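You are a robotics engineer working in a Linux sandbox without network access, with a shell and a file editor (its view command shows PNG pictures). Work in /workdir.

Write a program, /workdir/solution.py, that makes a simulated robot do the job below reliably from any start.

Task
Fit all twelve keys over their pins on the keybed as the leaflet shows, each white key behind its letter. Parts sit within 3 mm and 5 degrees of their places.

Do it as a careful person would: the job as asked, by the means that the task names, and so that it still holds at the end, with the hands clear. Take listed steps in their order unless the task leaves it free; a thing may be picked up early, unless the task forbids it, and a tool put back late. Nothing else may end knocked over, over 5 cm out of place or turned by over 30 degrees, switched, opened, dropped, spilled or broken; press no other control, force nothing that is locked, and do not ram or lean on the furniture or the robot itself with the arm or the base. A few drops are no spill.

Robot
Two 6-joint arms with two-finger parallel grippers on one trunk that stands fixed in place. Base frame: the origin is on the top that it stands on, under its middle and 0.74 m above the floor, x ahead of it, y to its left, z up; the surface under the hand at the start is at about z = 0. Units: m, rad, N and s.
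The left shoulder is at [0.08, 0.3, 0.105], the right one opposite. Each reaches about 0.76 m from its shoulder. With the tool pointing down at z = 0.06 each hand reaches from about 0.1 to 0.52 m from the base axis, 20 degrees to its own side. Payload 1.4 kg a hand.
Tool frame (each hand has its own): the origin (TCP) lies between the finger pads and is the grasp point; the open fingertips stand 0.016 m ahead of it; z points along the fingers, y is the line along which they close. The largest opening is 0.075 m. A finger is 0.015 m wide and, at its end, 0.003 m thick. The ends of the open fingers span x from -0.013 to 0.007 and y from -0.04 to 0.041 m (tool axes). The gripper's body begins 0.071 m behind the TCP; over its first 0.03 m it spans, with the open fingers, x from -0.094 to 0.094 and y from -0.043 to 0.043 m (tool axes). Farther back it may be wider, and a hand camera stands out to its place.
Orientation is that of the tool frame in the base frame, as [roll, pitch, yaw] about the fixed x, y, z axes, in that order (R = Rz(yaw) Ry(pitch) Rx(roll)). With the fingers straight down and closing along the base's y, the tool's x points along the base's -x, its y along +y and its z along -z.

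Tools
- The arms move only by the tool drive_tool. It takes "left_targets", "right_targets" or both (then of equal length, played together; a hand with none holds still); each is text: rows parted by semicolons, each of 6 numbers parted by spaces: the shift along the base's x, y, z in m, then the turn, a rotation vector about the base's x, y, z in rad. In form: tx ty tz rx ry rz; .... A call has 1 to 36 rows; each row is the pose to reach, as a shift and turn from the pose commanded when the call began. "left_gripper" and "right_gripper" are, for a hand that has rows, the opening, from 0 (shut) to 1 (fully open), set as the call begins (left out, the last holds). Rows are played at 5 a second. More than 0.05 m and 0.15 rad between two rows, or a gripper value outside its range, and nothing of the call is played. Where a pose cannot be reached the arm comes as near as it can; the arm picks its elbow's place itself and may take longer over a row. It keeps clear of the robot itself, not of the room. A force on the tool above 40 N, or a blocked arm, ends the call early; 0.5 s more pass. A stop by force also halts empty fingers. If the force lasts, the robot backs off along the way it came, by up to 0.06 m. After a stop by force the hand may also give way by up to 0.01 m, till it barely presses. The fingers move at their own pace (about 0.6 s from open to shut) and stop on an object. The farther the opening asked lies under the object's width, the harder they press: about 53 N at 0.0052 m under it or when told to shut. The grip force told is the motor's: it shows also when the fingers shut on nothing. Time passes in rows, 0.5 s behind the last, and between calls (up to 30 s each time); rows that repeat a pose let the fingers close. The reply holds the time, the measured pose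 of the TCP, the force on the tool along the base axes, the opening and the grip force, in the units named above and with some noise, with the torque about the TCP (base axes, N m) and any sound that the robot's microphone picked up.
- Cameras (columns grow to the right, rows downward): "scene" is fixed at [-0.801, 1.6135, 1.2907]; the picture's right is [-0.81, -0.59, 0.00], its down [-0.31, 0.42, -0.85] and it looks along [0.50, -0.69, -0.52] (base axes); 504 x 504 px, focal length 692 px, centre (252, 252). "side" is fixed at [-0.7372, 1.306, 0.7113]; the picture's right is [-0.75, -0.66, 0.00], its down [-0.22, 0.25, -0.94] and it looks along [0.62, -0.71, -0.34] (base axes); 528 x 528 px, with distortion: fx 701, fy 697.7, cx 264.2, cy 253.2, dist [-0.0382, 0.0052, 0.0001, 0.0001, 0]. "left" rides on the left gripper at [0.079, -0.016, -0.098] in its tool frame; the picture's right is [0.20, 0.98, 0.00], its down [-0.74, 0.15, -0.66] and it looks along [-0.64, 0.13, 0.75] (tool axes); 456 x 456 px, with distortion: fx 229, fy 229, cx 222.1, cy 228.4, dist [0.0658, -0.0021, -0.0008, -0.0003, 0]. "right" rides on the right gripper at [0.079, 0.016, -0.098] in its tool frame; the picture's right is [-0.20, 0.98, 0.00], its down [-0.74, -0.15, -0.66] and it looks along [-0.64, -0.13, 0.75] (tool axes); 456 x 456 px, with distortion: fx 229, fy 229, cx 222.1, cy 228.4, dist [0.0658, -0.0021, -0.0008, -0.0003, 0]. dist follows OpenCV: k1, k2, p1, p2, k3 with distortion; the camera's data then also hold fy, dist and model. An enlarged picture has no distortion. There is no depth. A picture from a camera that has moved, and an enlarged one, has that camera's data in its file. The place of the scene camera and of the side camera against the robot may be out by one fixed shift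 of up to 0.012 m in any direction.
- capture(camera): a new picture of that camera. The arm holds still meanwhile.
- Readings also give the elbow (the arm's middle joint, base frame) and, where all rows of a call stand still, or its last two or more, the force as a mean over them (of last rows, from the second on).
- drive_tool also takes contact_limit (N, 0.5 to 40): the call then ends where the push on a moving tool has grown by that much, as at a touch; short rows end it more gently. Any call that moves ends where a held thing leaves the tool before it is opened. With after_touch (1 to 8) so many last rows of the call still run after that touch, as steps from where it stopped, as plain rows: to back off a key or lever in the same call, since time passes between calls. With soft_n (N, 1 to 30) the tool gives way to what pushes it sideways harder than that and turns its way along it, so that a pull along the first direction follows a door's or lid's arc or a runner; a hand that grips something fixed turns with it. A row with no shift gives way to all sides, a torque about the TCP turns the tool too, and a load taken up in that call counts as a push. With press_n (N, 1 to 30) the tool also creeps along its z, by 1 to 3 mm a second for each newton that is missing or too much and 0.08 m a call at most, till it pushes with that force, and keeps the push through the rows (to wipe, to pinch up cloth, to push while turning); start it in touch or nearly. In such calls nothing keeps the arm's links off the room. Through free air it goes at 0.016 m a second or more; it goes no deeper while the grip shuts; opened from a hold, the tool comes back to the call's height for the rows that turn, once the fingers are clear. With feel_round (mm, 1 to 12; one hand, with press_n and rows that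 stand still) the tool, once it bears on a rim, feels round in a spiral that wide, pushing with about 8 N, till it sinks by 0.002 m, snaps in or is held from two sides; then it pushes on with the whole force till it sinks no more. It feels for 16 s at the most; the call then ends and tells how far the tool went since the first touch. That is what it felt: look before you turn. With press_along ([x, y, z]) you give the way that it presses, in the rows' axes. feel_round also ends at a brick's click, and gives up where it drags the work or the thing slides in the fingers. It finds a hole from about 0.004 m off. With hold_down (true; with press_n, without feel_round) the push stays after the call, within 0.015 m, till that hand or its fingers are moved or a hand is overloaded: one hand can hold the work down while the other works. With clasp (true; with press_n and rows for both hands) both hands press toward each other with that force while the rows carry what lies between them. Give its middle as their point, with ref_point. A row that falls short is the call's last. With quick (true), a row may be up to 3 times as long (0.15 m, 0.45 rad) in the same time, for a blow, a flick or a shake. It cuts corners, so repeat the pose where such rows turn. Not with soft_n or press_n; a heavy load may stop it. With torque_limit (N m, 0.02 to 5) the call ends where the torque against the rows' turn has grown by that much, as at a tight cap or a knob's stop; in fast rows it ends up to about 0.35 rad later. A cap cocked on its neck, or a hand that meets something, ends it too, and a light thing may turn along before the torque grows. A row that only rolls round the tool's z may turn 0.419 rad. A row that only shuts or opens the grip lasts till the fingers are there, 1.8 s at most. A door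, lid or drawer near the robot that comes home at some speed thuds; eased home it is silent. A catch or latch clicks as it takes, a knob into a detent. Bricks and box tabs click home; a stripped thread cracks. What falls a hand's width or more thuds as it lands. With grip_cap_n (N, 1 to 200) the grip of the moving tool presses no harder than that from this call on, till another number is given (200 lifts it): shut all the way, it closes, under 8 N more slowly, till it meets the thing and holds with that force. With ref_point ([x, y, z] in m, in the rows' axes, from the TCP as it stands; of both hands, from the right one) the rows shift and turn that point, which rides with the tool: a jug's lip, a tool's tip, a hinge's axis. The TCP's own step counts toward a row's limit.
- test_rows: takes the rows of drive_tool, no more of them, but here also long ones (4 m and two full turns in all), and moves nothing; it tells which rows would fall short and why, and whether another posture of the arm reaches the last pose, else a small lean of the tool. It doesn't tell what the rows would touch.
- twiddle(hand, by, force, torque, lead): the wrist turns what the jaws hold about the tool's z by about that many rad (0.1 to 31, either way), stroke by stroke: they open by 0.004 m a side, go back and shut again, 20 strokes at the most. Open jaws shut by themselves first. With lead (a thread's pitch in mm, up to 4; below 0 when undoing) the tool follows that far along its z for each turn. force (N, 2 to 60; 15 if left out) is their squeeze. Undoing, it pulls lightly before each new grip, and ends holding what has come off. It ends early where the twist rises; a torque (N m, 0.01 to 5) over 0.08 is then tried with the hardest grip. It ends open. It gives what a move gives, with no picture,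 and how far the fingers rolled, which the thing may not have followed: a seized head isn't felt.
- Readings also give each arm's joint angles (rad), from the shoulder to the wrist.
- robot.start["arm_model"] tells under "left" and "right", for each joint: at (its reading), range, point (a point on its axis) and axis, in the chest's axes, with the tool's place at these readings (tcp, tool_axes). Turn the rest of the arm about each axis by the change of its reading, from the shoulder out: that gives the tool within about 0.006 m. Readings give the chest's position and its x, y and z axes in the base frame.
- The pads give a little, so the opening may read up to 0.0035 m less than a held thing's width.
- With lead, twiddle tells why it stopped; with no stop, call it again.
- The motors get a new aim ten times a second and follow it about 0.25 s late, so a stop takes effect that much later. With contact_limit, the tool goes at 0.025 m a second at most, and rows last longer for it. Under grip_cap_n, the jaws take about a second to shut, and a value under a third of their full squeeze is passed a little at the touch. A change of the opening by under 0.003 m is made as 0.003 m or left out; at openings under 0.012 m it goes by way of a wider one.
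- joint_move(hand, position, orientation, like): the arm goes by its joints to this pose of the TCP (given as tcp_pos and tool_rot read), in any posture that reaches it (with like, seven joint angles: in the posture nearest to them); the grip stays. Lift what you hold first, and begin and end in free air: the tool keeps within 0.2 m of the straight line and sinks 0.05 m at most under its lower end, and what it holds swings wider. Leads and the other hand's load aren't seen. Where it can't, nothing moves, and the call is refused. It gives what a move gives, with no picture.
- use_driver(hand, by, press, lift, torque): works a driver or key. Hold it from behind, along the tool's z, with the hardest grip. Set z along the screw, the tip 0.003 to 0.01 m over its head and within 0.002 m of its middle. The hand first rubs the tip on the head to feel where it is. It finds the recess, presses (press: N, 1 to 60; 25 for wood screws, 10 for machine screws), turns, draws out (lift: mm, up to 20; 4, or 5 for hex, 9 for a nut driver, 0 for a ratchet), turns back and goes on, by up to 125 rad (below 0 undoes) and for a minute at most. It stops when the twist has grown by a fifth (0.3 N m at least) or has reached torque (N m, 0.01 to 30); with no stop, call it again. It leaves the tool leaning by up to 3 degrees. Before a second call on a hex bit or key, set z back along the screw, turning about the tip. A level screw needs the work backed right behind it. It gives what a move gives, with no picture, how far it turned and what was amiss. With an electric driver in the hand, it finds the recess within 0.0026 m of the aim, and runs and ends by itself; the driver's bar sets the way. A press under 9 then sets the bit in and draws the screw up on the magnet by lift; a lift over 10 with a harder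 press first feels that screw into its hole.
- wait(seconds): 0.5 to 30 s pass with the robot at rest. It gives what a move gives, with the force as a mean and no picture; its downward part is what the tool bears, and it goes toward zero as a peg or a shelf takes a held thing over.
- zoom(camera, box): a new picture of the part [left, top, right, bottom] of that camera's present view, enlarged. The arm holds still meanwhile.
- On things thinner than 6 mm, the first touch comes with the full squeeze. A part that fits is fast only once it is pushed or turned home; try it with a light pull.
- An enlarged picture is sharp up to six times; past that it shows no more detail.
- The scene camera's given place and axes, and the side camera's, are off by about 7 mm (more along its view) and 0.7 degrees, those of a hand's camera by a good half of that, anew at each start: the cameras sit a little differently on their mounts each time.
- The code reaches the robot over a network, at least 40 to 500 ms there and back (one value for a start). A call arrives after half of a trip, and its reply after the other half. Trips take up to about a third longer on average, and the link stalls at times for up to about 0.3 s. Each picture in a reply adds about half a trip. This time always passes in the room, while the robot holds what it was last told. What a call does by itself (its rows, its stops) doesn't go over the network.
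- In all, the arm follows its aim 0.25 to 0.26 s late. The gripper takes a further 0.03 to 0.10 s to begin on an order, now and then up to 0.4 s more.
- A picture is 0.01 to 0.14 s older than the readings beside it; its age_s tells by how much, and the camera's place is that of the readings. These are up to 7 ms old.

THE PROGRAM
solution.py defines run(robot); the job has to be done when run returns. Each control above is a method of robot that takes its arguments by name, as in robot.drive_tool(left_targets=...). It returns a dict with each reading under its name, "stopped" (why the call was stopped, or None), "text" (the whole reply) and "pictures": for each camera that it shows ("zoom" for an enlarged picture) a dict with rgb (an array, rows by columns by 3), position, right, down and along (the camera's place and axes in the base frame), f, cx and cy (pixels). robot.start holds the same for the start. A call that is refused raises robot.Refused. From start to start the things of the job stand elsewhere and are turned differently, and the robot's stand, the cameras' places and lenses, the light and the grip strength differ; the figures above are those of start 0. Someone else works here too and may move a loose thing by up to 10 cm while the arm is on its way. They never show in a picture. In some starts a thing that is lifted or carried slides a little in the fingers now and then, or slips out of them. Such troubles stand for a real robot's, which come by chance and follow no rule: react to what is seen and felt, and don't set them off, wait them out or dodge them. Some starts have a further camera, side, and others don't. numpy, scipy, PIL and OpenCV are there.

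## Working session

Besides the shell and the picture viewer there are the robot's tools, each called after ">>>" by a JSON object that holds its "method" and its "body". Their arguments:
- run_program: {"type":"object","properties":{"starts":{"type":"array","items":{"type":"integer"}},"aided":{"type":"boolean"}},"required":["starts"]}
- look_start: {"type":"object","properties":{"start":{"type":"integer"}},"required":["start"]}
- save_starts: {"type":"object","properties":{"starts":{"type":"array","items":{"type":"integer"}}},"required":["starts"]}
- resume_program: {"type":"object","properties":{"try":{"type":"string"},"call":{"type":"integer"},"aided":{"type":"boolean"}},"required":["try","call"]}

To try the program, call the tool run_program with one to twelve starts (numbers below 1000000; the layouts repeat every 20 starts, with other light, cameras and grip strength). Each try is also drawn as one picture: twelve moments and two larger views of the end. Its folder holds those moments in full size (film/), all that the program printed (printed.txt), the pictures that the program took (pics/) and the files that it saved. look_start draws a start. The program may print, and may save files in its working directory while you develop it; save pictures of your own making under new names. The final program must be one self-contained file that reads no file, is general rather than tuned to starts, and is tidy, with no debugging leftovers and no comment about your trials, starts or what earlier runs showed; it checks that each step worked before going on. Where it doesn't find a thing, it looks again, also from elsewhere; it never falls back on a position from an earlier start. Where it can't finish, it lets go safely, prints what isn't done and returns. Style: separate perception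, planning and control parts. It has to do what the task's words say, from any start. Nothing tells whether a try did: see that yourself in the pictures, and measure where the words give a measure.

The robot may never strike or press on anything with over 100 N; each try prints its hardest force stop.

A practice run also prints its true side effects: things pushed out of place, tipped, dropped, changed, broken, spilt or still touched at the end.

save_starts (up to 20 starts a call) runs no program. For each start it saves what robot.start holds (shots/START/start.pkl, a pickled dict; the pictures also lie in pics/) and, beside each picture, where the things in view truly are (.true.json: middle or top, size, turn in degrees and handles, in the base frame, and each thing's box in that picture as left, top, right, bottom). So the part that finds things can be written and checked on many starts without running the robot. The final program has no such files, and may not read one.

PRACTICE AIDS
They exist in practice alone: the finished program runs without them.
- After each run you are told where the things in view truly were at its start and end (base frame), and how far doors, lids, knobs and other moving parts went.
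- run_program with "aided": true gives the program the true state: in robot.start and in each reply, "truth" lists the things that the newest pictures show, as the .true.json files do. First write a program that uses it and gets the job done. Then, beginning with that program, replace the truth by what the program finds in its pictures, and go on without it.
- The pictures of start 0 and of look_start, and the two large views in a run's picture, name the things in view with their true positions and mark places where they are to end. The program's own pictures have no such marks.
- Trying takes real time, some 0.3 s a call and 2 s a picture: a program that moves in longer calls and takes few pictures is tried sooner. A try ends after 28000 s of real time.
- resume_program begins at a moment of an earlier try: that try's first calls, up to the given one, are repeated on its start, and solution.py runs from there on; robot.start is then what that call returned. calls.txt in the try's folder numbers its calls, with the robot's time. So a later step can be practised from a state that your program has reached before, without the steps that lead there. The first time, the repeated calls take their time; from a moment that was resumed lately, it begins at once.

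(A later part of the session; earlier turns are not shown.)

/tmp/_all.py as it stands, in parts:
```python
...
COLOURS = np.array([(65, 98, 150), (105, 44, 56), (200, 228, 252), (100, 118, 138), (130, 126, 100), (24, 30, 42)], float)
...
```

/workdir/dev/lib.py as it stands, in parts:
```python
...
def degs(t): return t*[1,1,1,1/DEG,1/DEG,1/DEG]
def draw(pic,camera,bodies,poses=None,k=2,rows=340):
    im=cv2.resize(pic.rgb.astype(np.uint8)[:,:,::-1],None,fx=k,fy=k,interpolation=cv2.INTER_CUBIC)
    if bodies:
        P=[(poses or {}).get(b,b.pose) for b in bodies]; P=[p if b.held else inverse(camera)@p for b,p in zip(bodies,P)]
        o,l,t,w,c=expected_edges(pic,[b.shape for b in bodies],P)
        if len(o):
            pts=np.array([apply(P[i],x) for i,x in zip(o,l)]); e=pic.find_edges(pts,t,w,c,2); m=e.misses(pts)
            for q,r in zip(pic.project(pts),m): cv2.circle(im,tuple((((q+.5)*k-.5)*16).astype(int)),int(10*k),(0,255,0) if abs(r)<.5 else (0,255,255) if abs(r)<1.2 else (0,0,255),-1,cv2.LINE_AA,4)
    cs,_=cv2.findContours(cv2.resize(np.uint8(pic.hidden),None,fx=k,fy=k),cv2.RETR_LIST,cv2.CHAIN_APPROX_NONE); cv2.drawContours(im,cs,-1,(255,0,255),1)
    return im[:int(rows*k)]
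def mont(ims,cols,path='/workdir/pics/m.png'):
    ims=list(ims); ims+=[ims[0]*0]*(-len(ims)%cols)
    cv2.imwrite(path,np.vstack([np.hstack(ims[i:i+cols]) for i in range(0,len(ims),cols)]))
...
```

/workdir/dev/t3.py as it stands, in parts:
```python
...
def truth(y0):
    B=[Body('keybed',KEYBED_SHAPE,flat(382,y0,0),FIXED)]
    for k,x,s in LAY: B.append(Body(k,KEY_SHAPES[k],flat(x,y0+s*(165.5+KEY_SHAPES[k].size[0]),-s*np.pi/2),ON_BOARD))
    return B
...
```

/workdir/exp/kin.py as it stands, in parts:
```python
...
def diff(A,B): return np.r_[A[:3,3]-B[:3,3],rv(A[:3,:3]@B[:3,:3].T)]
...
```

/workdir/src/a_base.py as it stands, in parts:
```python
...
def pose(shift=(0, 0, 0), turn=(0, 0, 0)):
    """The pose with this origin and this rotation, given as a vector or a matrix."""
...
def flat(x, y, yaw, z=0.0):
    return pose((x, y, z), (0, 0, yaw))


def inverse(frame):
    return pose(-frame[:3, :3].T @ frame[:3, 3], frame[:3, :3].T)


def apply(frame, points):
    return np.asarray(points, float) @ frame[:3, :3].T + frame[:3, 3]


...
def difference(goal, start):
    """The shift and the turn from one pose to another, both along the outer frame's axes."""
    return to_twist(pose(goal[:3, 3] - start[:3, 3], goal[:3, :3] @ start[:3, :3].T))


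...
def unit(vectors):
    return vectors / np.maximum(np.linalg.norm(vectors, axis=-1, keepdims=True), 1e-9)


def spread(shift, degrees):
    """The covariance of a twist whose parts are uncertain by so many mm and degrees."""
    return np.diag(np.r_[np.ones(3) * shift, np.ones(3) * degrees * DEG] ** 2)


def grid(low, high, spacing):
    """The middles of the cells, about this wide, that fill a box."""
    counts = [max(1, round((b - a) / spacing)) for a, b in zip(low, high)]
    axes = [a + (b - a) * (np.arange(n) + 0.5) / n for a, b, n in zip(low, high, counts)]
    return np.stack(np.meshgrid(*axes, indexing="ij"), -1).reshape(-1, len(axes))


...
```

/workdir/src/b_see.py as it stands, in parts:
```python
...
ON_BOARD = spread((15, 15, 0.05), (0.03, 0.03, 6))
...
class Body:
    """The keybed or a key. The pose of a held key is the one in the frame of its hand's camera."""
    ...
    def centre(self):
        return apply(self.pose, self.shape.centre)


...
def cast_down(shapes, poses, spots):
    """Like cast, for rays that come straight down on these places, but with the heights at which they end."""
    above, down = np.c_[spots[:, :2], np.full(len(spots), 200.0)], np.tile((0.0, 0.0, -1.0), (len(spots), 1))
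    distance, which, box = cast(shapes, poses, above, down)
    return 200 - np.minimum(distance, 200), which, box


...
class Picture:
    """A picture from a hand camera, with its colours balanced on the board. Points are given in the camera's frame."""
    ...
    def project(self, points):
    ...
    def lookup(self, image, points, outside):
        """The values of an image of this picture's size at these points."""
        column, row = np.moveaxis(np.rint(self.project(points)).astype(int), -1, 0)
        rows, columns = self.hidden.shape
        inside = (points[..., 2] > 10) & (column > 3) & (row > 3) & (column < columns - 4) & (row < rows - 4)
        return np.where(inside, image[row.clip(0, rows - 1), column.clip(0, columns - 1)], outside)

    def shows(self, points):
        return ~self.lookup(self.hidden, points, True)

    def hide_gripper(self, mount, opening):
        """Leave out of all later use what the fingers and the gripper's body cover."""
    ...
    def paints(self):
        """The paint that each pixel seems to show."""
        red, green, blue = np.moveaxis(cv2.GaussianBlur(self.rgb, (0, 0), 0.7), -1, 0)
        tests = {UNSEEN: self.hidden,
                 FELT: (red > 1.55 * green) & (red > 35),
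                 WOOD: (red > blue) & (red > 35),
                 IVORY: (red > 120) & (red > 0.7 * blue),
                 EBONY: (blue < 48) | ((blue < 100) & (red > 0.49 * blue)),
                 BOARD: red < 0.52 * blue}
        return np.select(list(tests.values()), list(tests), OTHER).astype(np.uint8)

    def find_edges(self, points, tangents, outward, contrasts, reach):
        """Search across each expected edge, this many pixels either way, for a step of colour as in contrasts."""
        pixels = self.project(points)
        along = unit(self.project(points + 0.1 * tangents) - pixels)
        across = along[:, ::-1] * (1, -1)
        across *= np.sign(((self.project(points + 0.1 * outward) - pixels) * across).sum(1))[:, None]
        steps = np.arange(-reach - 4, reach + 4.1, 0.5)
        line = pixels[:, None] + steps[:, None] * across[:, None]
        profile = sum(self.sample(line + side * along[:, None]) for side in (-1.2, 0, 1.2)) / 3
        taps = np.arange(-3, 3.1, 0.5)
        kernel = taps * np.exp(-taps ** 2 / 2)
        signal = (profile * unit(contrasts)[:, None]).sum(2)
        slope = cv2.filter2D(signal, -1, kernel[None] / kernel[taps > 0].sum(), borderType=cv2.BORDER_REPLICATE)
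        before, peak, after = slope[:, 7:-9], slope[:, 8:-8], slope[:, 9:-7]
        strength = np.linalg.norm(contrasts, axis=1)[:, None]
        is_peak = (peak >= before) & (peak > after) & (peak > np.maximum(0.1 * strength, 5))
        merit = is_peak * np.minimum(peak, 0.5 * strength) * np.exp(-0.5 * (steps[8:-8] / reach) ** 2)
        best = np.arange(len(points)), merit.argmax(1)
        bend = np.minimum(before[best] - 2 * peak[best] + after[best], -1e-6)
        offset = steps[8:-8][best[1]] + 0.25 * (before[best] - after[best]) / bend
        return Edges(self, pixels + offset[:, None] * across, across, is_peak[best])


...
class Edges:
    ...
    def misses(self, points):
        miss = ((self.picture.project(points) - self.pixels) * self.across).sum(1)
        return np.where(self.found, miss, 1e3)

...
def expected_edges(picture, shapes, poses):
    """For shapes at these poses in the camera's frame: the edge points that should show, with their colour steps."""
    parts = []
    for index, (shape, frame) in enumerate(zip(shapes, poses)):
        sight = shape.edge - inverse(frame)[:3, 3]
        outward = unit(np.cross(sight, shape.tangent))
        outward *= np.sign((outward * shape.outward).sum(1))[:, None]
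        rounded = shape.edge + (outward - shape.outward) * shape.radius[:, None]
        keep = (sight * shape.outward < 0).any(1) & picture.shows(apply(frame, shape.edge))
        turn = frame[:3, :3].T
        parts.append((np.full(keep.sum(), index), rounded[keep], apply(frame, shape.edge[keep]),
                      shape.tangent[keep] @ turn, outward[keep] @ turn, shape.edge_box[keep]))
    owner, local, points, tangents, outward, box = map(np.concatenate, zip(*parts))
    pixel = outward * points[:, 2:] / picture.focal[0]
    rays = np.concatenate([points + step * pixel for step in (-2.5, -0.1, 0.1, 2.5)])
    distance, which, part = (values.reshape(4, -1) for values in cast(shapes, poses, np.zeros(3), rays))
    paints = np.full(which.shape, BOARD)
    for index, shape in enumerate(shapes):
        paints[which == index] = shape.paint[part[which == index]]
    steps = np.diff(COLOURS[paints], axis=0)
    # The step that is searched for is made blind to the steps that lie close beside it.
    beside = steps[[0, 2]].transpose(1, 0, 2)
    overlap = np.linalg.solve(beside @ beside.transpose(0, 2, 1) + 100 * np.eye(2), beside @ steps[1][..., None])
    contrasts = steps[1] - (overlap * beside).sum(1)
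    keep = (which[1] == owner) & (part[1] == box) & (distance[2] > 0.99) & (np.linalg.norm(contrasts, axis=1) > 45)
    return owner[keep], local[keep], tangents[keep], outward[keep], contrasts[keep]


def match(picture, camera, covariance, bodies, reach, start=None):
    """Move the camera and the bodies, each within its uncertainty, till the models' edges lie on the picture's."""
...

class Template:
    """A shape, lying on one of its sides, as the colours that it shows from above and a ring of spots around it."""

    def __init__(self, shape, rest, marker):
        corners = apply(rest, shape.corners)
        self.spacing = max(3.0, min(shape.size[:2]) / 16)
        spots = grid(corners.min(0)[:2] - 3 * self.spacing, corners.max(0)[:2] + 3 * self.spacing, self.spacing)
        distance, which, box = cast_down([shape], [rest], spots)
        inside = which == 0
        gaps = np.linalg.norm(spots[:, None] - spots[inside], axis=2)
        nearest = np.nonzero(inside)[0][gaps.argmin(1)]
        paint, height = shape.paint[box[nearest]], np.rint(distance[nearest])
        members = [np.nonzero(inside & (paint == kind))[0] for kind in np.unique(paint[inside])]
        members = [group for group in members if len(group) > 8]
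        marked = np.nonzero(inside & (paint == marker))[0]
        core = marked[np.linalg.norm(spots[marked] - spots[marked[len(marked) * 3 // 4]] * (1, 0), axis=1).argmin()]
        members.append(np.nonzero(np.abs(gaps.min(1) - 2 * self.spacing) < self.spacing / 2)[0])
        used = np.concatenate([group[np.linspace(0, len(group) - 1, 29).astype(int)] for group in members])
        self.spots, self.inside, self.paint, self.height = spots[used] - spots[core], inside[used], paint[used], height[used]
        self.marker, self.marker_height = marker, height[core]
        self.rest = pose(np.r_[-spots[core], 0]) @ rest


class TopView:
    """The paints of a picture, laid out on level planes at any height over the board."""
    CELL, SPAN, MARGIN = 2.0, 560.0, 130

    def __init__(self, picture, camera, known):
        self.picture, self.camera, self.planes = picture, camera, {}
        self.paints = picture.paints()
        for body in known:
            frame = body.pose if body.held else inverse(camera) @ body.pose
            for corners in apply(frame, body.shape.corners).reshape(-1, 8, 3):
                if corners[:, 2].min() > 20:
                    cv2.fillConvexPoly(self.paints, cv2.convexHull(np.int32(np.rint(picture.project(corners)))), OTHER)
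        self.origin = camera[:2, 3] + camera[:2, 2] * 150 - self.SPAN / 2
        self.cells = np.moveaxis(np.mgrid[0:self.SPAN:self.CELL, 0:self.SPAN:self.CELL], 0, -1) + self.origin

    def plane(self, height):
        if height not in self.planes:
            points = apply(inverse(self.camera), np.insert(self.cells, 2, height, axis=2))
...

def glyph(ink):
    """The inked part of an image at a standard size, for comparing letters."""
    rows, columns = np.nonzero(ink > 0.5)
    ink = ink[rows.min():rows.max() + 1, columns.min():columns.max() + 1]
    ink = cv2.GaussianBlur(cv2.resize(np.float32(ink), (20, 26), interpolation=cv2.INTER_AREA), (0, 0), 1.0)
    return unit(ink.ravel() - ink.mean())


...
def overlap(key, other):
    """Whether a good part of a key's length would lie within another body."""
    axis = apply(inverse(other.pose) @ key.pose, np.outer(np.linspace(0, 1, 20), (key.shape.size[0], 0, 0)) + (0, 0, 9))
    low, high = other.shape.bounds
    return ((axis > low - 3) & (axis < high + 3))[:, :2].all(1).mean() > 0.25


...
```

View /workdir/pics/m.png

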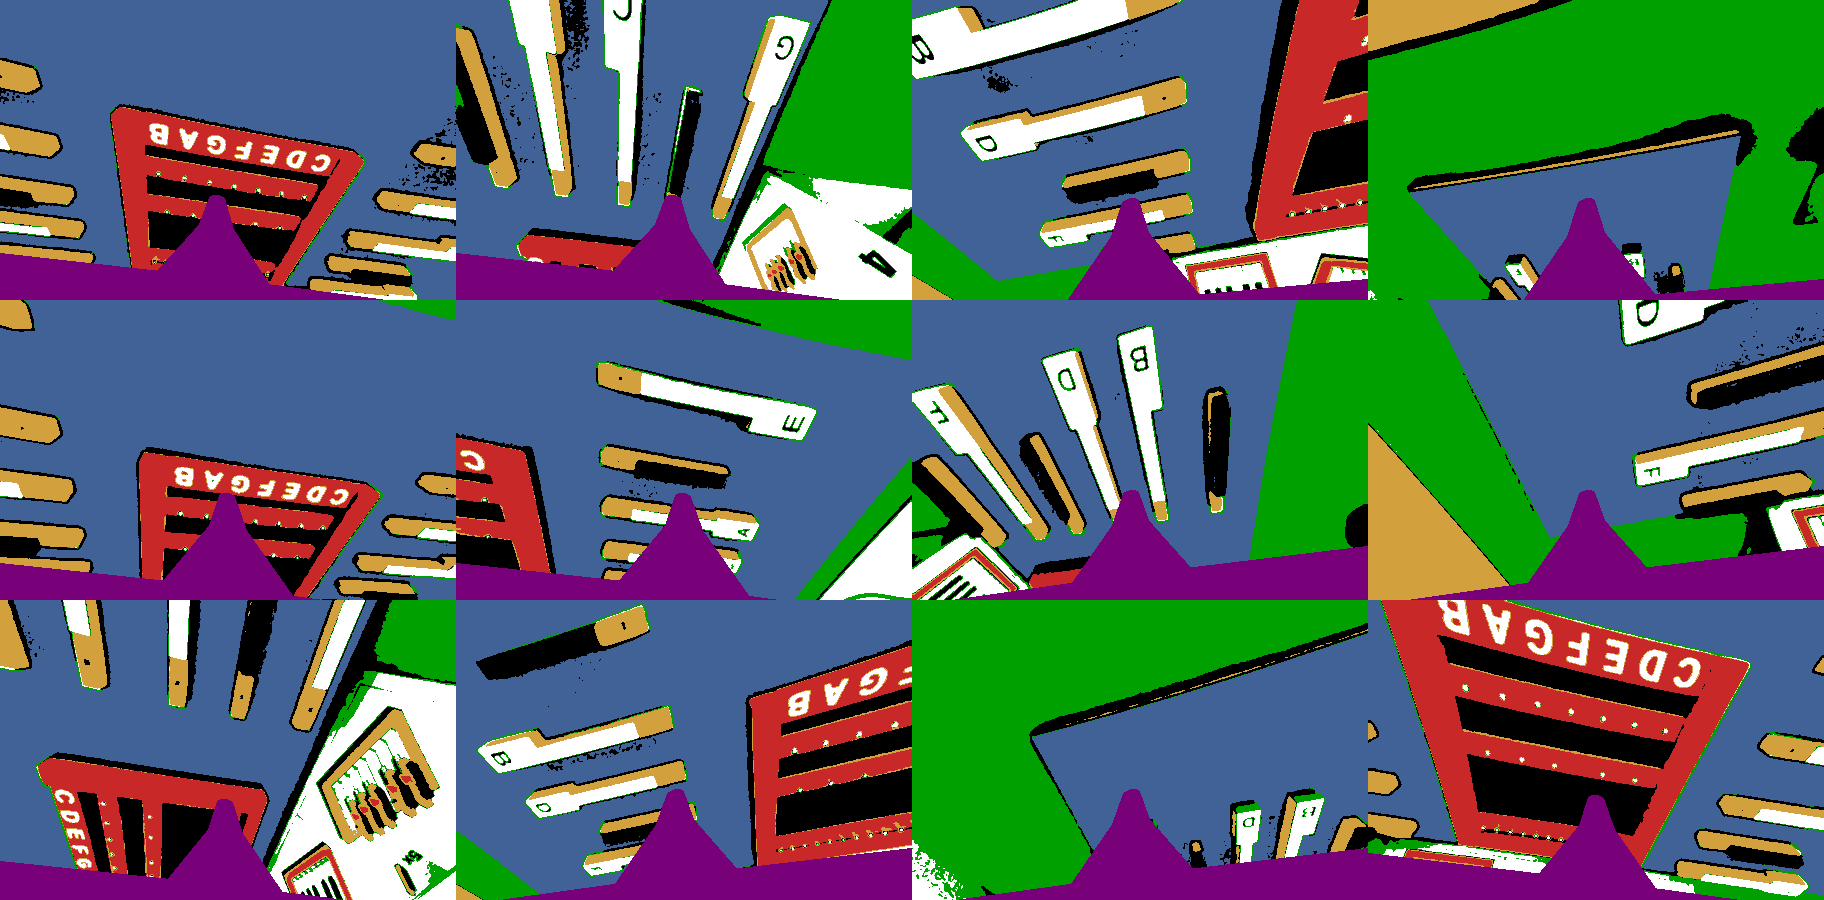

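```bash
cd /workdir && python - <<'E'
b=open('src/b_see.py').read()
b=b.replace('''        tests = {UNSEEN: self.hidden,''','''        dark = np.uint8((blue < 48) | ((blue < 100) & (red > 0.49 * blue) & (red < blue)))
        tests = {UNSEEN: self.hidden,''')
b=b.replace('''EBONY: (blue < 48) | ((blue < 100) & (red > 0.49 * blue)),''','''EBONY: cv2.morphologyEx(dark, cv2.MORPH_OPEN, np.ones((5, 5), np.uint8)) > 0,''')
i=b.index('class Template:'); j=b.index('def glyph(')
b=b[:i]+'''class Template:
    """A key, lying on one of its sides, as spots of each paint that it shows from above and a ring of spots around."""
    SPACING, COUNT = 3.0, 29

    def __init__(self, kind, rest=np.eye(4)):
        shape = KEY_SHAPES[kind]
        corners = apply(rest, shape.corners)
        spots = grid(corners.min(0)[:2] - 3 * self.SPACING, corners.max(0)[:2] + 3 * self.SPACING, self.SPACING)
        height, which, box = cast_down([shape], [rest], spots)
        inside = which == 0
        gaps = np.linalg.norm(spots[:, None] - spots[inside], axis=2)
        nearest = np.nonzero(inside)[0][gaps.argmin(1)]
        paint, height = shape.paint[box[nearest]], np.rint(height[nearest])
        groups = [np.nonzero(inside & (paint == own))[0] for own in (WOOD, IVORY, EBONY)]
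        groups.append(np.nonzero(np.abs(gaps.min(1) - 2 * self.SPACING) < self.SPACING / 2)[0])
        used = np.concatenate([group[np.linspace(0, len(group) - 1, self.COUNT).astype(int)]
                               for group in groups if len(group) > 20])
        rear = spots[inside & (spots[:, 0] > shape.size[0] - 14)].mean(0)
        self.spots, self.inside, self.paint, self.height = spots[used] - rear, inside[used], paint[used], height[used]
        self.kind, self.rest, self.rear_height = kind, pose(np.r_[-rear, 0]) @ rest, height[groups[0][-1]]


TEMPLATES = [Template(kind) for kind in ("C", "D", "E", BLACK)]


class TopView:
    """The paints of a picture, without the known bodies, laid out on level planes over the board."""
    CELL, SPAN, MARGIN = 2.0, 560.0, 90

    def __init__(self, picture, camera, known=()):
        self.picture, self.camera, self.planes = picture, camera, {}
        self.paints = picture.paints()
        for body in known:
            frame = body.pose if body.held else inverse(camera) @ body.pose
            for corners in apply(frame, body.shape.corners).reshape(-1, 8, 3):
                if corners[:, 2].min() > 20:
                    cv2.fillConvexPoly(self.paints, cv2.convexHull(np.int32(np.rint(picture.project(corners)))), OTHER)
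        self.origin = camera[:2, 3] + camera[:2, 2] * 150 - self.SPAN / 2
        self.cells = np.moveaxis(np.mgrid[0:self.SPAN:self.CELL, 0:self.SPAN:self.CELL], 0, -1) + self.origin

    def plane(self, height):
        if height not in self.planes:
            points = apply(inverse(self.camera), np.insert(self.cells, 2, height, axis=2))
            paints = self.picture.lookup(self.paints, points, UNSEEN)
            self.planes[height] = np.pad(paints, self.MARGIN, constant_values=UNSEEN)
        return self.planes[height]

    def place(self, cells):
        return self.origin + (np.array(cells) - self.MARGIN) * self.CELL

    def felt_patches(self):
        """The flat pose of each patch of felt that is about as large as the keybed."""
        count, labels = cv2.connectedComponents(np.uint8(self.plane(28.0) == FELT))
        boxes = [cv2.minAreaRect(np.argwhere(labels == label)) for label in range(1, count)]
        return [flat(*self.place(middle), angle * DEG) for middle, sides, angle in boxes
                if np.abs(np.array(sides) * self.CELL / KEYBED_SHAPE.size[:2] - 1).max() < 0.35]

    def candidates(self, template):
        """Poses on the board, each with a score, at which the picture has the template's paints."""
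        places = np.argwhere(self.plane(template.rear_height) == WOOD)
        places = places[::len(places) // 3000 + 1]
        floor = np.isin(self.plane(0.0), (BOARD, OTHER))
        fits = np.array([self.plane(height) == paint if inside else floor | np.isin(self.plane(height), (BOARD, OTHER))
                         for inside, paint, height in zip(template.inside, template.paint, template.height)])
        strides, scored = np.array([len(floor), 1]), []
        for yaw in np.arange(0, 360, 3) * DEG:
            offsets = np.rint(template.spots @ flat(0, 0, yaw)[:2, :2].T / self.CELL).astype(int)
            hits = fits.ravel()[(places @ strides)[:, None] + offsets @ strides + np.arange(len(fits)) * floor.size]
            shares = hits.reshape(len(places), len(fits) // template.COUNT, template.COUNT).mean(2)
            scores = (shares.min(1) + 2 * shares.mean(1)) / 3
            scored += [(scores[i], *self.place(places[i]), yaw) for i in np.argsort(-scores)[:60] if scores[i] > 0.7]
        chosen = []
        for score, x, y, yaw in sorted(scored, reverse=True):
            if all(np.hypot(x - other[1], y - other[2]) > 20 for other in chosen):
                chosen.append((score, x, y, yaw))
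        return [(score, flat(x, y, yaw) @ template.rest) for score, x, y, yaw in chosen]


'''+b[j:]
open('src/b_see.py','w').write(b)
E
cat > dev/t7.py <<'E'
exec(open('dev/t3.py').read().split("if __name__")[0])
D=pickle.load(open('dev/gt.pkl','rb')); ims=[]; T=[];F=[];Mi=[]
for n,d in enumerate(D[::2]):
    p=Picture(d['pic']); p.hide_gripper(d['M'],d['op']); B=truth(d['y0']); t=time.time()
    v=TopView(p,d['cam'],B[:1]); G=sorted([(s,T_.kind,f) for T_ in TEMPLATES for s,f in v.candidates(T_)],key=lambda g:-g[0]); t=time.time()-t
    new=[]
    for s,k,f in G:
        b=Body(k,KEY_SHAPES[k],f,ON_BOARD)
        if any(overlap(b,o) for o in new): continue
        new.append(b)
        o=min(B[1:],key=lambda o:np.linalg.norm(o.centre-b.centre)); e=degs(difference(f,o.pose)); ok=np.linalg.norm(o.centre-b.centre)<12 and abs(e[5])<10 and (k==BLACK)==(o.kind==BLACK)
        (T if ok else F).append((round(float(s),2),k[:2],*b.centre[:2].round().astype(int).tolist()))
        o.found=ok or getattr(o,'found',False)
    Mi+=[(d['s'],d['h'][0]+d['tag'],o.kind[:2]) for o in B[1:] if not getattr(o,'found',False) and p.shows(apply(inverse(d['cam'])@o.pose,o.shape.edge)).mean()>.97]
    if 'bed' in d['tag']: print(d['s'],d['h'],d['tag'],[degs(difference(f,B[0].pose))[[0,1,5]].round().astype(int).tolist() for f in TopView(p,d['raw']).felt_patches()],end='; ')
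print(); print(len(T),np.percentile([t[0] for t in T],(5,25,50,75))); print('false',F); print('miss',Mi)
E
python dev/t7.py
```

```text
0 left bed0 [[-11, 0, 1]]; 0 left bed2 [[-36, 1, 88]]; 0 right bed1 []; 1 left bed0 [[1, -27, 90]]; 1 left bed2 [[-24, -25, 90]]; 1 right bed1 [[1, -40, 90]]; 2 left bed0 [[-2, -5, 2]]; 2 left bed2 [[-31, -3, 90]]; 2 right bed1 []; 3 left bed0 [[-7, 7, 1]]; 3 left bed2 [[-31, 10, 90]]; 3 right bed1 []; 4 left bed0 [[-6, -2, 89]]; 4 left bed2 [[-33, 1, 89]]; 4 right bed1 [[1, -37, 2]]; 5 left bed0 [[-5, 3, 4]]; 5 left bed2 [[-32, 3, 90]]; 5 right bed1 []; 7 left bed0 [[-7, -2, 88]]; 7 left bed2 [[-22, 0, 86]]; 7 right bed1 [[15, -25, 89]]; 8 left bed0 [[-9, -10, 86]]; 8 left bed2 [[-24, -8, 87]]; 8 right bed1 [[17, -27, 90]]; 
147 [0.73 0.85 0.9  0.94]
false [(0.82, 'bl', 424, 333), (0.93, 'bl', 369, -103), (0.72, 'D', 539, 227), (0.71, 'D', 614, 108), (0.82, 'D', 495, 323), (0.79, 'D', 533, 234), (0.77, 'D', 524, 320), (0.75, 'D', 488, 263), (0.72, 'D', 526, 188), (0.86, 'C', 505, 6), (0.95, 'bl', 483, -35), (0.92, 'bl', 477, -158), (0.82, 'bl', 374, -110), (0.77, 'D', 516, -9), (0.76, 'bl', 386, -114), (0.73, 'D', 347, -124), (0.82, 'bl', 480, -128), (0.76, 'bl', 370, -150), (0.71, 'D', 445, -133), (0.79, 'bl', 429, 285), (0.72, 'bl', 424, 277), (0.75, 'C', 540, 203), (0.72, 'D', 517, 187), (0.79, 'D', 495, 261), (0.71, 'D', 486, 227), (0.7, 'bl', 430, 332), (0.83, 'D', 529, 184), (0.77, 'E', 513, 185), (0.73, 'E', 430, -205), (0.92, 'bl', 480, -161), (0.77, 'D', 522, -74), (0.72, 'D', 348, -175), (0.9, 'bl', 371, -167), (0.82, 'bl', 424, 280), (0.71, 'bl', 278, 280), (0.81, 'bl', 370, -143), (0.77, 'bl', 502, 205), (0.75, 'C', 532, 191), (0.74, 'D', 523, 267), (0.73, 'D', 482, 216), (0.72, 'bl', 447, 341), (0.82, 'D', 511, 190), (0.93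, 'bl', 478, -166), (0.71, 'D', 346, -178), (0.91, 'bl', 373, -157), (0.79, 'E', 326, -192), (0.86, 'bl', 425, 280), (0.92, 'bl', 369, -148), (0.72, 'bl', 390, -142), (0.74, 'bl', 501, 208), (0.74, 'C', 529, 192), (0.77, 'D', 521, 264), (0.76, 'D', 483, 208), (0.84, 'D', 510, 188), (0.79, 'D', 536, 175), (0.71, 'E', 545, 211), (0.71, 'E', 430, -208), (0.92, 'bl', 477, -167), (0.77, 'bl', 488, -158), (0.71, 'D', 348, -175), (0.79, 'E', 325, -191), (0.84, 'bl', 425, 285), (0.77, 'bl', 369, -147), (0.77, 'bl', 501, 206), (0.75, 'C', 531, 191), (0.72, 'D', 539, 175), (0.74, 'D', 521, 263), (0.7, 'bl', 428, 331), (0.82, 'D', 510, 187), (0.77, 'D', 536, 184), (0.73, 'C', 288, -177), (0.72, 'E', 430, -203), (0.9, 'bl', 481, -157), (0.84, 'C', 504, -41), (0.72, 'D', 347, -174), (0.88, 'bl', 231, -177), (0.72, 'bl', 387, -176), (0.7, 'D', 250, -186), (0.89, 'bl', 374, -169), (0.82, 'bl', 480, -165), (0.72, 'D', 497, -130), (0.83, 'bl', 435, 280), (0.83, 'bl', 369, -147), (0.71, 'bl', 390, -138), (0.73, 'C', 526, 195), (0.71, 'D', 537, 170), (0.75, 'E', 514, 207), (0.71, 'D', 524, 270), (0.71, 'bl', 449, 343), (0.84, 'D', 513, 189), (0.73, 'D', 485, 208), (0.85, 'bl', 480, -175), (0.7, 'D', 348, -181), (0.87, 'bl', 371, -162), (0.77, 'D', 291, -182), (0.75, 'D', 347, -181), (0.85, 'bl', 433, 280), (0.81, 'D', 506, -39), (0.77, 'bl', 369, -149), (0.78, 'bl', 501, 205), (0.75, 'E', 524, 188), (0.72, 'D', 540, 173), (0.77, 'D', 518, 202), (0.74, 'bl', 449, 339), (0.71, 'D', 522, 263), (0.7, 'E', 482, 209), (0.85, 'D', 512, 187), (0.73, 'D', 484, 208), (0.72, 'D', 566, 181), (0.89, 'bl', 483, -155), (0.89, 'bl', 372, -157), (0.71, 'E', 275, -192), (0.87, 'C', 381, 305), (0.8, 'bl', 430, 287), (0.8, 'bl', 279, 280), (0.7, 'D', 409, 307), (0.75, 'D', 534, 174), (0.74, 'bl', 500, 206), (0.73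, 'C', 527, 195), (0.75, 'bl', 446, 342), (0.71, 'D', 523, 262), (0.7, 'bl', 427, 331), (0.81, 'D', 508, 185), (0.79, 'D', 537, 184), (0.72, 'D', 484, 207), (0.86, 'bl', 483, -151), (0.72, 'D', 348, -181), (0.72, 'bl', 233, -203), (0.89, 'bl', 370, -165)]
miss [(0, 'lbed0', 'bl'), (0, 'lbed2', 'bl'), (0, 'rin0', 'bl'), (0, 'rin0', 'bl'), (1, 'lbed2', 'bl'), (1, 'rfw0', 'bl'), (2, 'lbed0', 'bl'), (2, 'lbed2', 'bl'), (2, 'lin3', 'bl'), (2, 'rfw0', 'bl'), (3, 'lbed0', 'bl'), (3, 'lin3', 'bl'), (4, 'lbed0', 'bl'), (4, 'rfw0', 'bl'), (5, 'lbed0', 'bl'), (5, 'lbed2', 'bl'), (5, 'rfw0', 'bl'), (7, 'lbed0', 'bl'), (7, 'rfw0', 'bl'), (8, 'lbed0', 'C'), (8, 'rfw0', 'bl')]
```

```bash
cd /workdir && cat > dev/t8.py <<'E'
exec(open('dev/t3.py').read().split("if __name__")[0])
import collections
D=pickle.load(open('dev/gt.pkl','rb')); R=collections.defaultdict(list); S=collections.defaultdict(list); ims=[]
for n,d in enumerate(D[::3]):
    p=Picture(d['pic']); p.hide_gripper(d['M'],d['op']); B=truth(d['y0'])
    for b in B[1:]: b.slack=spread((.5,.5,.05),(.03,.03,.3))
    m=match(p,d['cam'],spread(3,1),B,3)
    P=[inverse(m.camera)@m.poses[b] for b in B]
    o,l,t,w,c=expected_edges(p,[b.shape for b in B],P)
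    pts=np.array([apply(P[i],x) for i,x in zip(o,l)]); e=p.find_edges(pts,t,w,c,2); ms=e.misses(pts)
    steep=-(unit(pts)@m.camera[:3,:3].T)[:,2]>.62
    for i,cc,r,s in zip(o,c,ms,steep):
        if s: R[('bed' if i==0 else 'blk' if B[i].kind==BLACK else 'wht',tuple((cc/15).round().astype(int)*15))].append(r)
    for b in B:
        if m.evidence[b]>40 and -unit(b.centre-m.camera[:3,3])[2]>.65: S[b.kind].append(m.support[b])
    if n in(1,2,4,8,10,13): ims.append(draw(p,m.camera,B,m.poses,k=2,rows=260))
for k,v in sorted(R.items()):
    v=np.array(v)
    if len(v)>60: print(k[0],[int(x) for x in k[1]],len(v),'found %.2f hit %.2f  mean %.2f sd %.2f'%((v<100).mean(),(abs(v)<1.2).mean(),np.median(v[v<100]),v[v<100].std()))
for k,v in S.items(): print(k,len(v),np.percentile(v,(0,10,50,90)))
mont(ims,2)
E
python dev/t8.py
```

```text
bed [-75, -15, -15] 5080 found 0.98 hit 0.97  mean 0.07 sd 0.40
bed [-75, 15, 15] 253 found 0.96 hit 0.96  mean -0.16 sd 0.33
bed [-45, 60, 90] 823 found 0.97 hit 0.96  mean -0.06 sd 0.34
bed [-30, 60, 90] 292 found 0.93 hit 0.63  mean 0.81 sd 0.78
bed [45, 75, 105] 1536 found 0.93 hit 0.81  mean 0.05 sd 0.68
blk [-60, -30, 45] 3842 found 0.99 hit 0.94  mean 0.09 sd 0.42
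blk [-30, 0, 60] 658 found 0.77 hit 0.62  mean 0.53 sd 0.64
blk [45, 75, 105] 2350 found 0.78 hit 0.76  mean 0.01 sd 0.48
blk [105, 90, 60] 1565 found 1.00 hit 1.00  mean -0.13 sd 0.26
wht [-135, -135, -105] 3085 found 1.00 hit 1.00  mean -0.08 sd 0.19
wht [-105, -105, -120] 277 found 0.96 hit 0.96  mean -0.09 sd 0.15
wht [-75, -105, -150] 3217 found 1.00 hit 1.00  mean -0.18 sd 0.22
wht [-60, -30, 45] 6019 found 0.99 hit 0.98  mean 0.07 sd 0.28
wht [-30, -15, 45] 125 found 1.00 hit 1.00  mean 0.10 sd 0.27
wht [-15, -60, -135] 335 found 0.97 hit 0.95  mean -0.12 sd 0.34
wht [30, 15, -45] 191 found 1.00 hit 0.99  mean -0.09 sd 0.39
wht [75, 105, 150] 246 found 1.00 hit 1.00  mean 0.09 sd 0.21
keybed 20 [0.62 0.69 0.83 0.98]
E 14 [0.63 0.84 0.88 0.98]
black 66 [0.34 0.67 0.85 0.98]
A 15 [0.83 0.95 0.98 0.98]
C 15 [0.85 0.94 0.98 0.98]
G 3 [0.98 0.98 0.98 0.98]
B 16 [0.98 0.98 0.99 0.99]
D 16 [0.98 0.99 0.99 0.99]
F 13 [0.91 0.96 0.99 0.99]
```

View /workdir/pics/m.png

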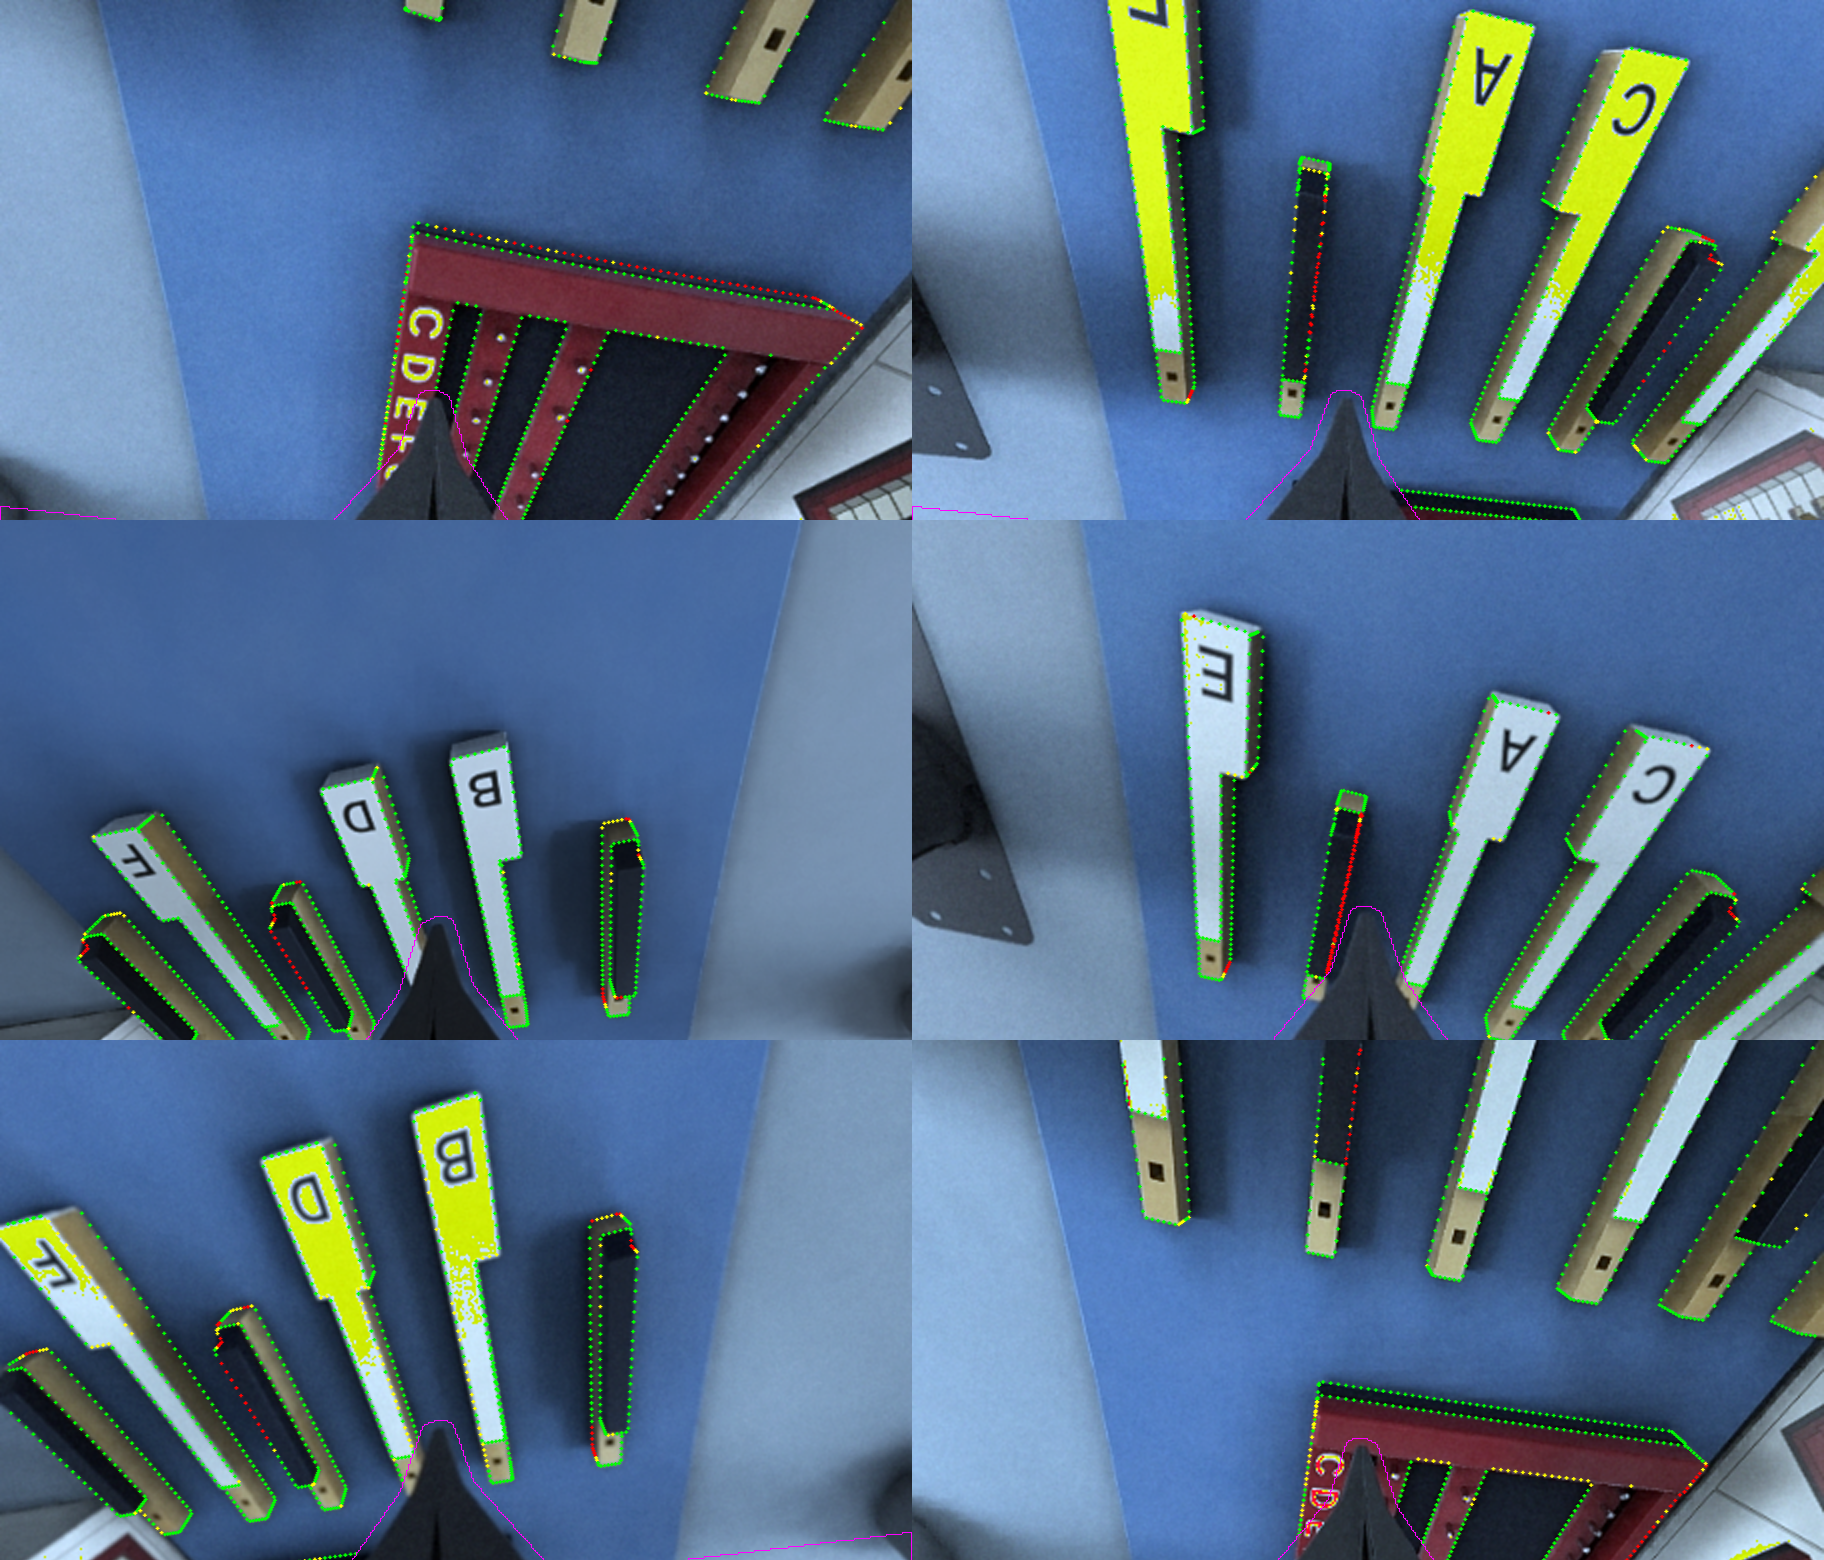

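```bash
cd /workdir && sed -i 's/im=cv2.resize(pic.rgb.astype(np.uint8)/im=cv2.resize((pic.rgb*.85).clip(0,255).astype(np.uint8)/' dev/lib.py && python - <<'E'
b=open('src/b_see.py').read()
b=b.replace("np.maximum(0.1 * strength, 5)","np.maximum(0.05 * strength, 5)")
b=b.replace('''for step in (-2.5, -0.1, 0.1, 2.5)])
    distance, which, part = (values.reshape(4, -1) for values''','''for step in (-2.5, -0.8, 0.8, 2.5, -0.1, 0.1)])
    distance, which, part = (values.reshape(6, -1) for values''')
b=b.replace("steps = np.diff(COLOURS[paints], axis=0)","steps = np.diff(COLOURS[paints[:4]], axis=0)")
b=b.replace('''    keep = (which[1] == owner) & (part[1] == box) & (distance[2] > 0.99) & (np.linalg.norm(contrasts, axis=1) > 45)
''','''    keep = (which[4] == owner) & (part[4] == box) & (distance[5] > 0.99) & (np.linalg.norm(contrasts, axis=1) > 45)
    keep &= (paints[4] == paints[1]) | (paints[5] == paints[2])
''')
open('src/b_see.py','w').write(b)
E
python dev/t8.py; grep -n "reach" runs/00[5-7]*/printed.txt | head -3; python - <<'E'
import pickle
L=pickle.load(open('/workdir/runs/005_start6/log.pkl','rb'))
d=[e for e in L['log'] if e['kind']=='drive']
print(d[-1]['reply'])
print([ (e['tag'],e['reply']['left_opening']) for e in d])
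print({k:(v if k!='rgb' else 0) for k,v in [e for e in L['log'] if e['kind']=='pic'][0]['pic'].items()})
print(L['start']['arm_model']['left'])
import glob
for f in glob.glob('/workdir/runs/*/log.pkl'):
    for e in pickle.load(open(f,'rb'))['log']:
        if e['kind']=='drive' and (e['reply']['stopped'] or any('reach' in k for k in e['reply'])): print(f,e['reply']['stopped'],[(k,v) for k,v in e['reply'].items() if 'reach' in k]); break
E
```

```text
bed [-75, -15, -15] 5117 found 0.98 hit 0.96  mean 0.07 sd 0.41
bed [-75, 15, 15] 154 found 0.94 hit 0.72  mean -0.83 sd 0.71
bed [-45, 60, 90] 1326 found 0.99 hit 0.94  mean 0.06 sd 0.51
bed [-30, 60, 90] 117 found 0.99 hit 0.99  mean 0.07 sd 0.37
bed [45, 75, 105] 1579 found 0.96 hit 0.84  mean 0.06 sd 0.68
blk [-105, -90, -60] 156 found 0.99 hit 0.99  mean -0.53 sd 0.19
blk [-60, -30, 45] 3995 found 0.99 hit 0.95  mean 0.05 sd 0.42
blk [-30, 0, 60] 290 found 0.89 hit 0.46  mean 1.15 sd 0.67
blk [45, 75, 105] 2979 found 0.87 hit 0.83  mean 0.09 sd 0.54
blk [105, 90, 60] 2505 found 1.00 hit 0.99  mean -0.05 sd 0.44
wht [-135, -135, -105] 3565 found 1.00 hit 1.00  mean -0.14 sd 0.25
wht [-105, -105, -120] 275 found 0.96 hit 0.96  mean -0.12 sd 0.15
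wht [-75, -105, -150] 5394 found 1.00 hit 1.00  mean -0.19 sd 0.27
wht [-60, -30, 45] 6389 found 0.99 hit 0.98  mean 0.11 sd 0.31
wht [-30, -15, 45] 120 found 1.00 hit 1.00  mean 0.03 sd 0.30
wht [-15, -60, -135] 288 found 0.97 hit 0.94  mean -0.18 sd 0.35
wht [30, 15, -45] 231 found 1.00 hit 0.97  mean -0.01 sd 0.45
wht [75, 105, 150] 574 found 1.00 hit 1.00  mean 0.14 sd 0.39
keybed 20 [0.66 0.71 0.87 0.98]
E 14 [0.63 0.85 0.88 0.98]
black 66 [0.47 0.76 0.87 0.98]
A 15 [0.85 0.95 0.98 0.99]
C 15 [0.86 0.94 0.97 0.98]
G 3 [0.98 0.98 0.98 0.98]
B 16 [0.91 0.95 0.99 0.99]
D 16 [0.97 0.99 0.99 0.99]
F 13 [0.96 0.99 0.99 0.99]
{'stopped': None, 'text': "time_s: 49.6\nleft_tcp_pos: [0.3516, 0.0793, 0.1275]\nleft_tool_rot: [-2.009, -0.009, -3.138]\nleft_wrist_force: [2.9, -0.9, -0.6]\nleft_ft_torque: [0.01, -0.01, -0.03]\nleft_opening: 0.011\nleft_grasp_force: 58.6\nleft_joint angles: [0.206, 0.229, 0.0, 1.974, 0.527, 0.482, 0.466]\nleft_elbow: [0.1382, 0.2838, 0.3621]\nright_tcp_pos: [0.3505, -0.06, 0.1107]\nright_tool_rot: [1.953, 0.012, 3.138]\nright_wrist_force: [-1.5, 1.3, -0.4]\nright_ft_torque: [0.01, -0.06, -0.01]\nright_opening: 0.0749\nright_grasp_force: 0.1\nright_joint angles: [0.251, 0.25, 0.0, 2.08, 0.243, 0.459, 0.606]\nright_elbow: [0.143, -0.2792, 0.361]\nright joints allow a turn about the tool's z of: [1.396, -2.793]\nchest position: [-0.0001, 0.0002, 0.1051]\nchest axes: [[1.0, 0.0, 0.0], [0.0, 1.0, 0.0], [0.0, 0.0, 1.0]]", 'time_s': 49.6, 'left_tcp_pos': [0.3516, 0.0793, 0.1275], 'left_tool_rot': [-2.009, -0.009, -3.138], 'left_wrist_force': [2.9, -0.9, -0.6], 'left_ft_torque': [0.01, -0.01, -0.03], 'left_opening': 0.011, 'left_grasp_force': 58.6, 'left_joint angles': [0.206, 0.229, 0.0, 1.974, 0.527, 0.482, 0.466], 'left_elbow': [0.1382, 0.2838, 0.3621],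 'right_tcp_pos': [0.3505, -0.06, 0.1107], 'right_tool_rot': [1.953, 0.012, 3.138], 'right_wrist_force': [-1.5, 1.3, -0.4], 'right_ft_torque': [0.01, -0.06, -0.01], 'right_opening': 0.0749, 'right_grasp_force': 0.1, 'right_joint angles': [0.251, 0.25, 0.0, 2.08, 0.243, 0.459, 0.606], 'right_elbow': [0.143, -0.2792, 0.361], "right joints allow a turn about the tool's z of": [1.396, -2.793], 'chest position': [-0.0001, 0.0002, 0.1051], 'chest axes': [[1.0, 0.0, 0.0], [0.0, 1.0, 0.0], [0.0, 0.0, 1.0]]}
[('', 0.0749), ('', 0.0749), ('', 0.0749), ('', 0.0749), ('', 0.0749), ('', 0.0749), ('', 0.0749), ('', 0.0749), ('', 0.0749), ('', 0.0749), ('', 0.041), ('', 0.041), ('', 0.041), ('', 0.041), ('', 0.011), ('', 0.011), ('', 0.011), ('', 0.011), ('', 0.011), ('', 0.011), ('', 0.011)]
{'position': array([0.2361, 0.4167, 0.1835]), 'right': array([ 0.9787,  0.205 , -0.0033]), 'down': array([ 0.1569, -0.7385,  0.6558]), 'along': array([ 0.1319, -0.6423, -0.755 ]), 'f': 229.0, 'cx': 222.1, 'cy': 228.4, 'fy': 229.0, 'dist': array([ 0.0658, -0.0021, -0.0008, -0.0003,  0.    ]), 'model': 'radial', 'age_s': 0.028, 'rgb': 0}
{'at': [0.00611, 0.4482, 0.0, 1.36921, 1.34774, 1.56731, 0.00908], 'range': [[-2.58309, 3.01942], [-1.53589, 2.05949], [0.0, 0.0], [0.03491, 3.05433], [-1.53589, 1.53589], [0.03491, 3.10669], [-2.05949, 2.05949]], 'point': [[0.06, 0.3, -0.0409], [0.08, 0.2999, 0.0], [0.08, 0.2999, 0.0], [0.1944, 0.2992, 0.238], [0.4466, 0.2976, 0.2363], [0.4844, 0.2974, 0.1614], [0.4441, 0.2975, 0.1271]], 'axis': [[0.0, 0.0, -1.0], [0.0061, 1.0, 0.0], [0.0, 0.0, 0.0], [0.0061, 1.0, 0.0], [0.0061, 1.0, 0.0], [0.9997, -0.0061, -0.0235], [0.0235, 0.0033, 0.9997]], 'slides': [False, False, False, False, False, False, False], 'tcp': [0.397, 0.297, -0.0029], 'tool_axes': [[-0.9997, -0.0029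, 0.0235], [-0.003, 1.0, -0.0032], [-0.0235, -0.0033, -0.9997]]}
/workdir/runs/003_start6/log.pkl None [('left hand out of reach, approached as far as the arm can', 'row 5 (row 5: joint 4 at its end (1 is at the shoulder); short by 0.009 m and 0.07 rad)')]
```

```bash
cd /workdir && ls shots/1/pics; python -c "
import json
t=json.load(open('shots/1/pics/000_left.true.json'))
t=t if isinstance(t,list) else t.get('things',t)
for x in t[:5]: print(x)
"; sed -n '/^class Scene/,$p' src/b_see.py | head -5
```

```text
000_left.json
000_left.png
000_left.true.json
000_right.json
000_right.png
000_right.true.json
000_scene.json
000_scene.png
000_scene.true.json
000_side.json
000_side.png
000_side.true.json
{'name': 'white piano key', 'centre': [0.385, 0.318, 0.022], 'size': [0.022, 0.165, 0.02], 'yaw': -180.0, 'tilt': 0, 'foot_top_z': [0.012, 0.032], 'box': [142, 129, 362, 192]}
{'name': 'white piano key', 'centre': [0.33, -0.178, 0.022], 'size': [0.022, 0.165, 0.02], 'yaw': 0.0, 'tilt': 0, 'foot_top_z': [0.012, 0.032]}
{'name': 'white piano key', 'centre': [0.22, 0.318, 0.022], 'size': [0.022, 0.165, 0.02], 'yaw': -180.0, 'tilt': 0, 'foot_top_z': [0.012, 0.032]}
{'name': 'white piano key', 'centre': [0.44, -0.178, 0.022], 'size': [0.022, 0.165, 0.02], 'yaw': 0.0, 'tilt': 0, 'foot_top_z': [0.012, 0.032]}
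{'name': 'white piano key', 'centre': [0.495, 0.318, 0.022], 'size': [0.022, 0.165, 0.02], 'yaw': -180.0, 'tilt': 0, 'foot_top_z': [0.012, 0.032], 'box': [148, 239, 279, 279]}
class Scene:
    """Where the keybed and the keys are believed to be."""

    def __init__(self):
        self.keybed = None
```

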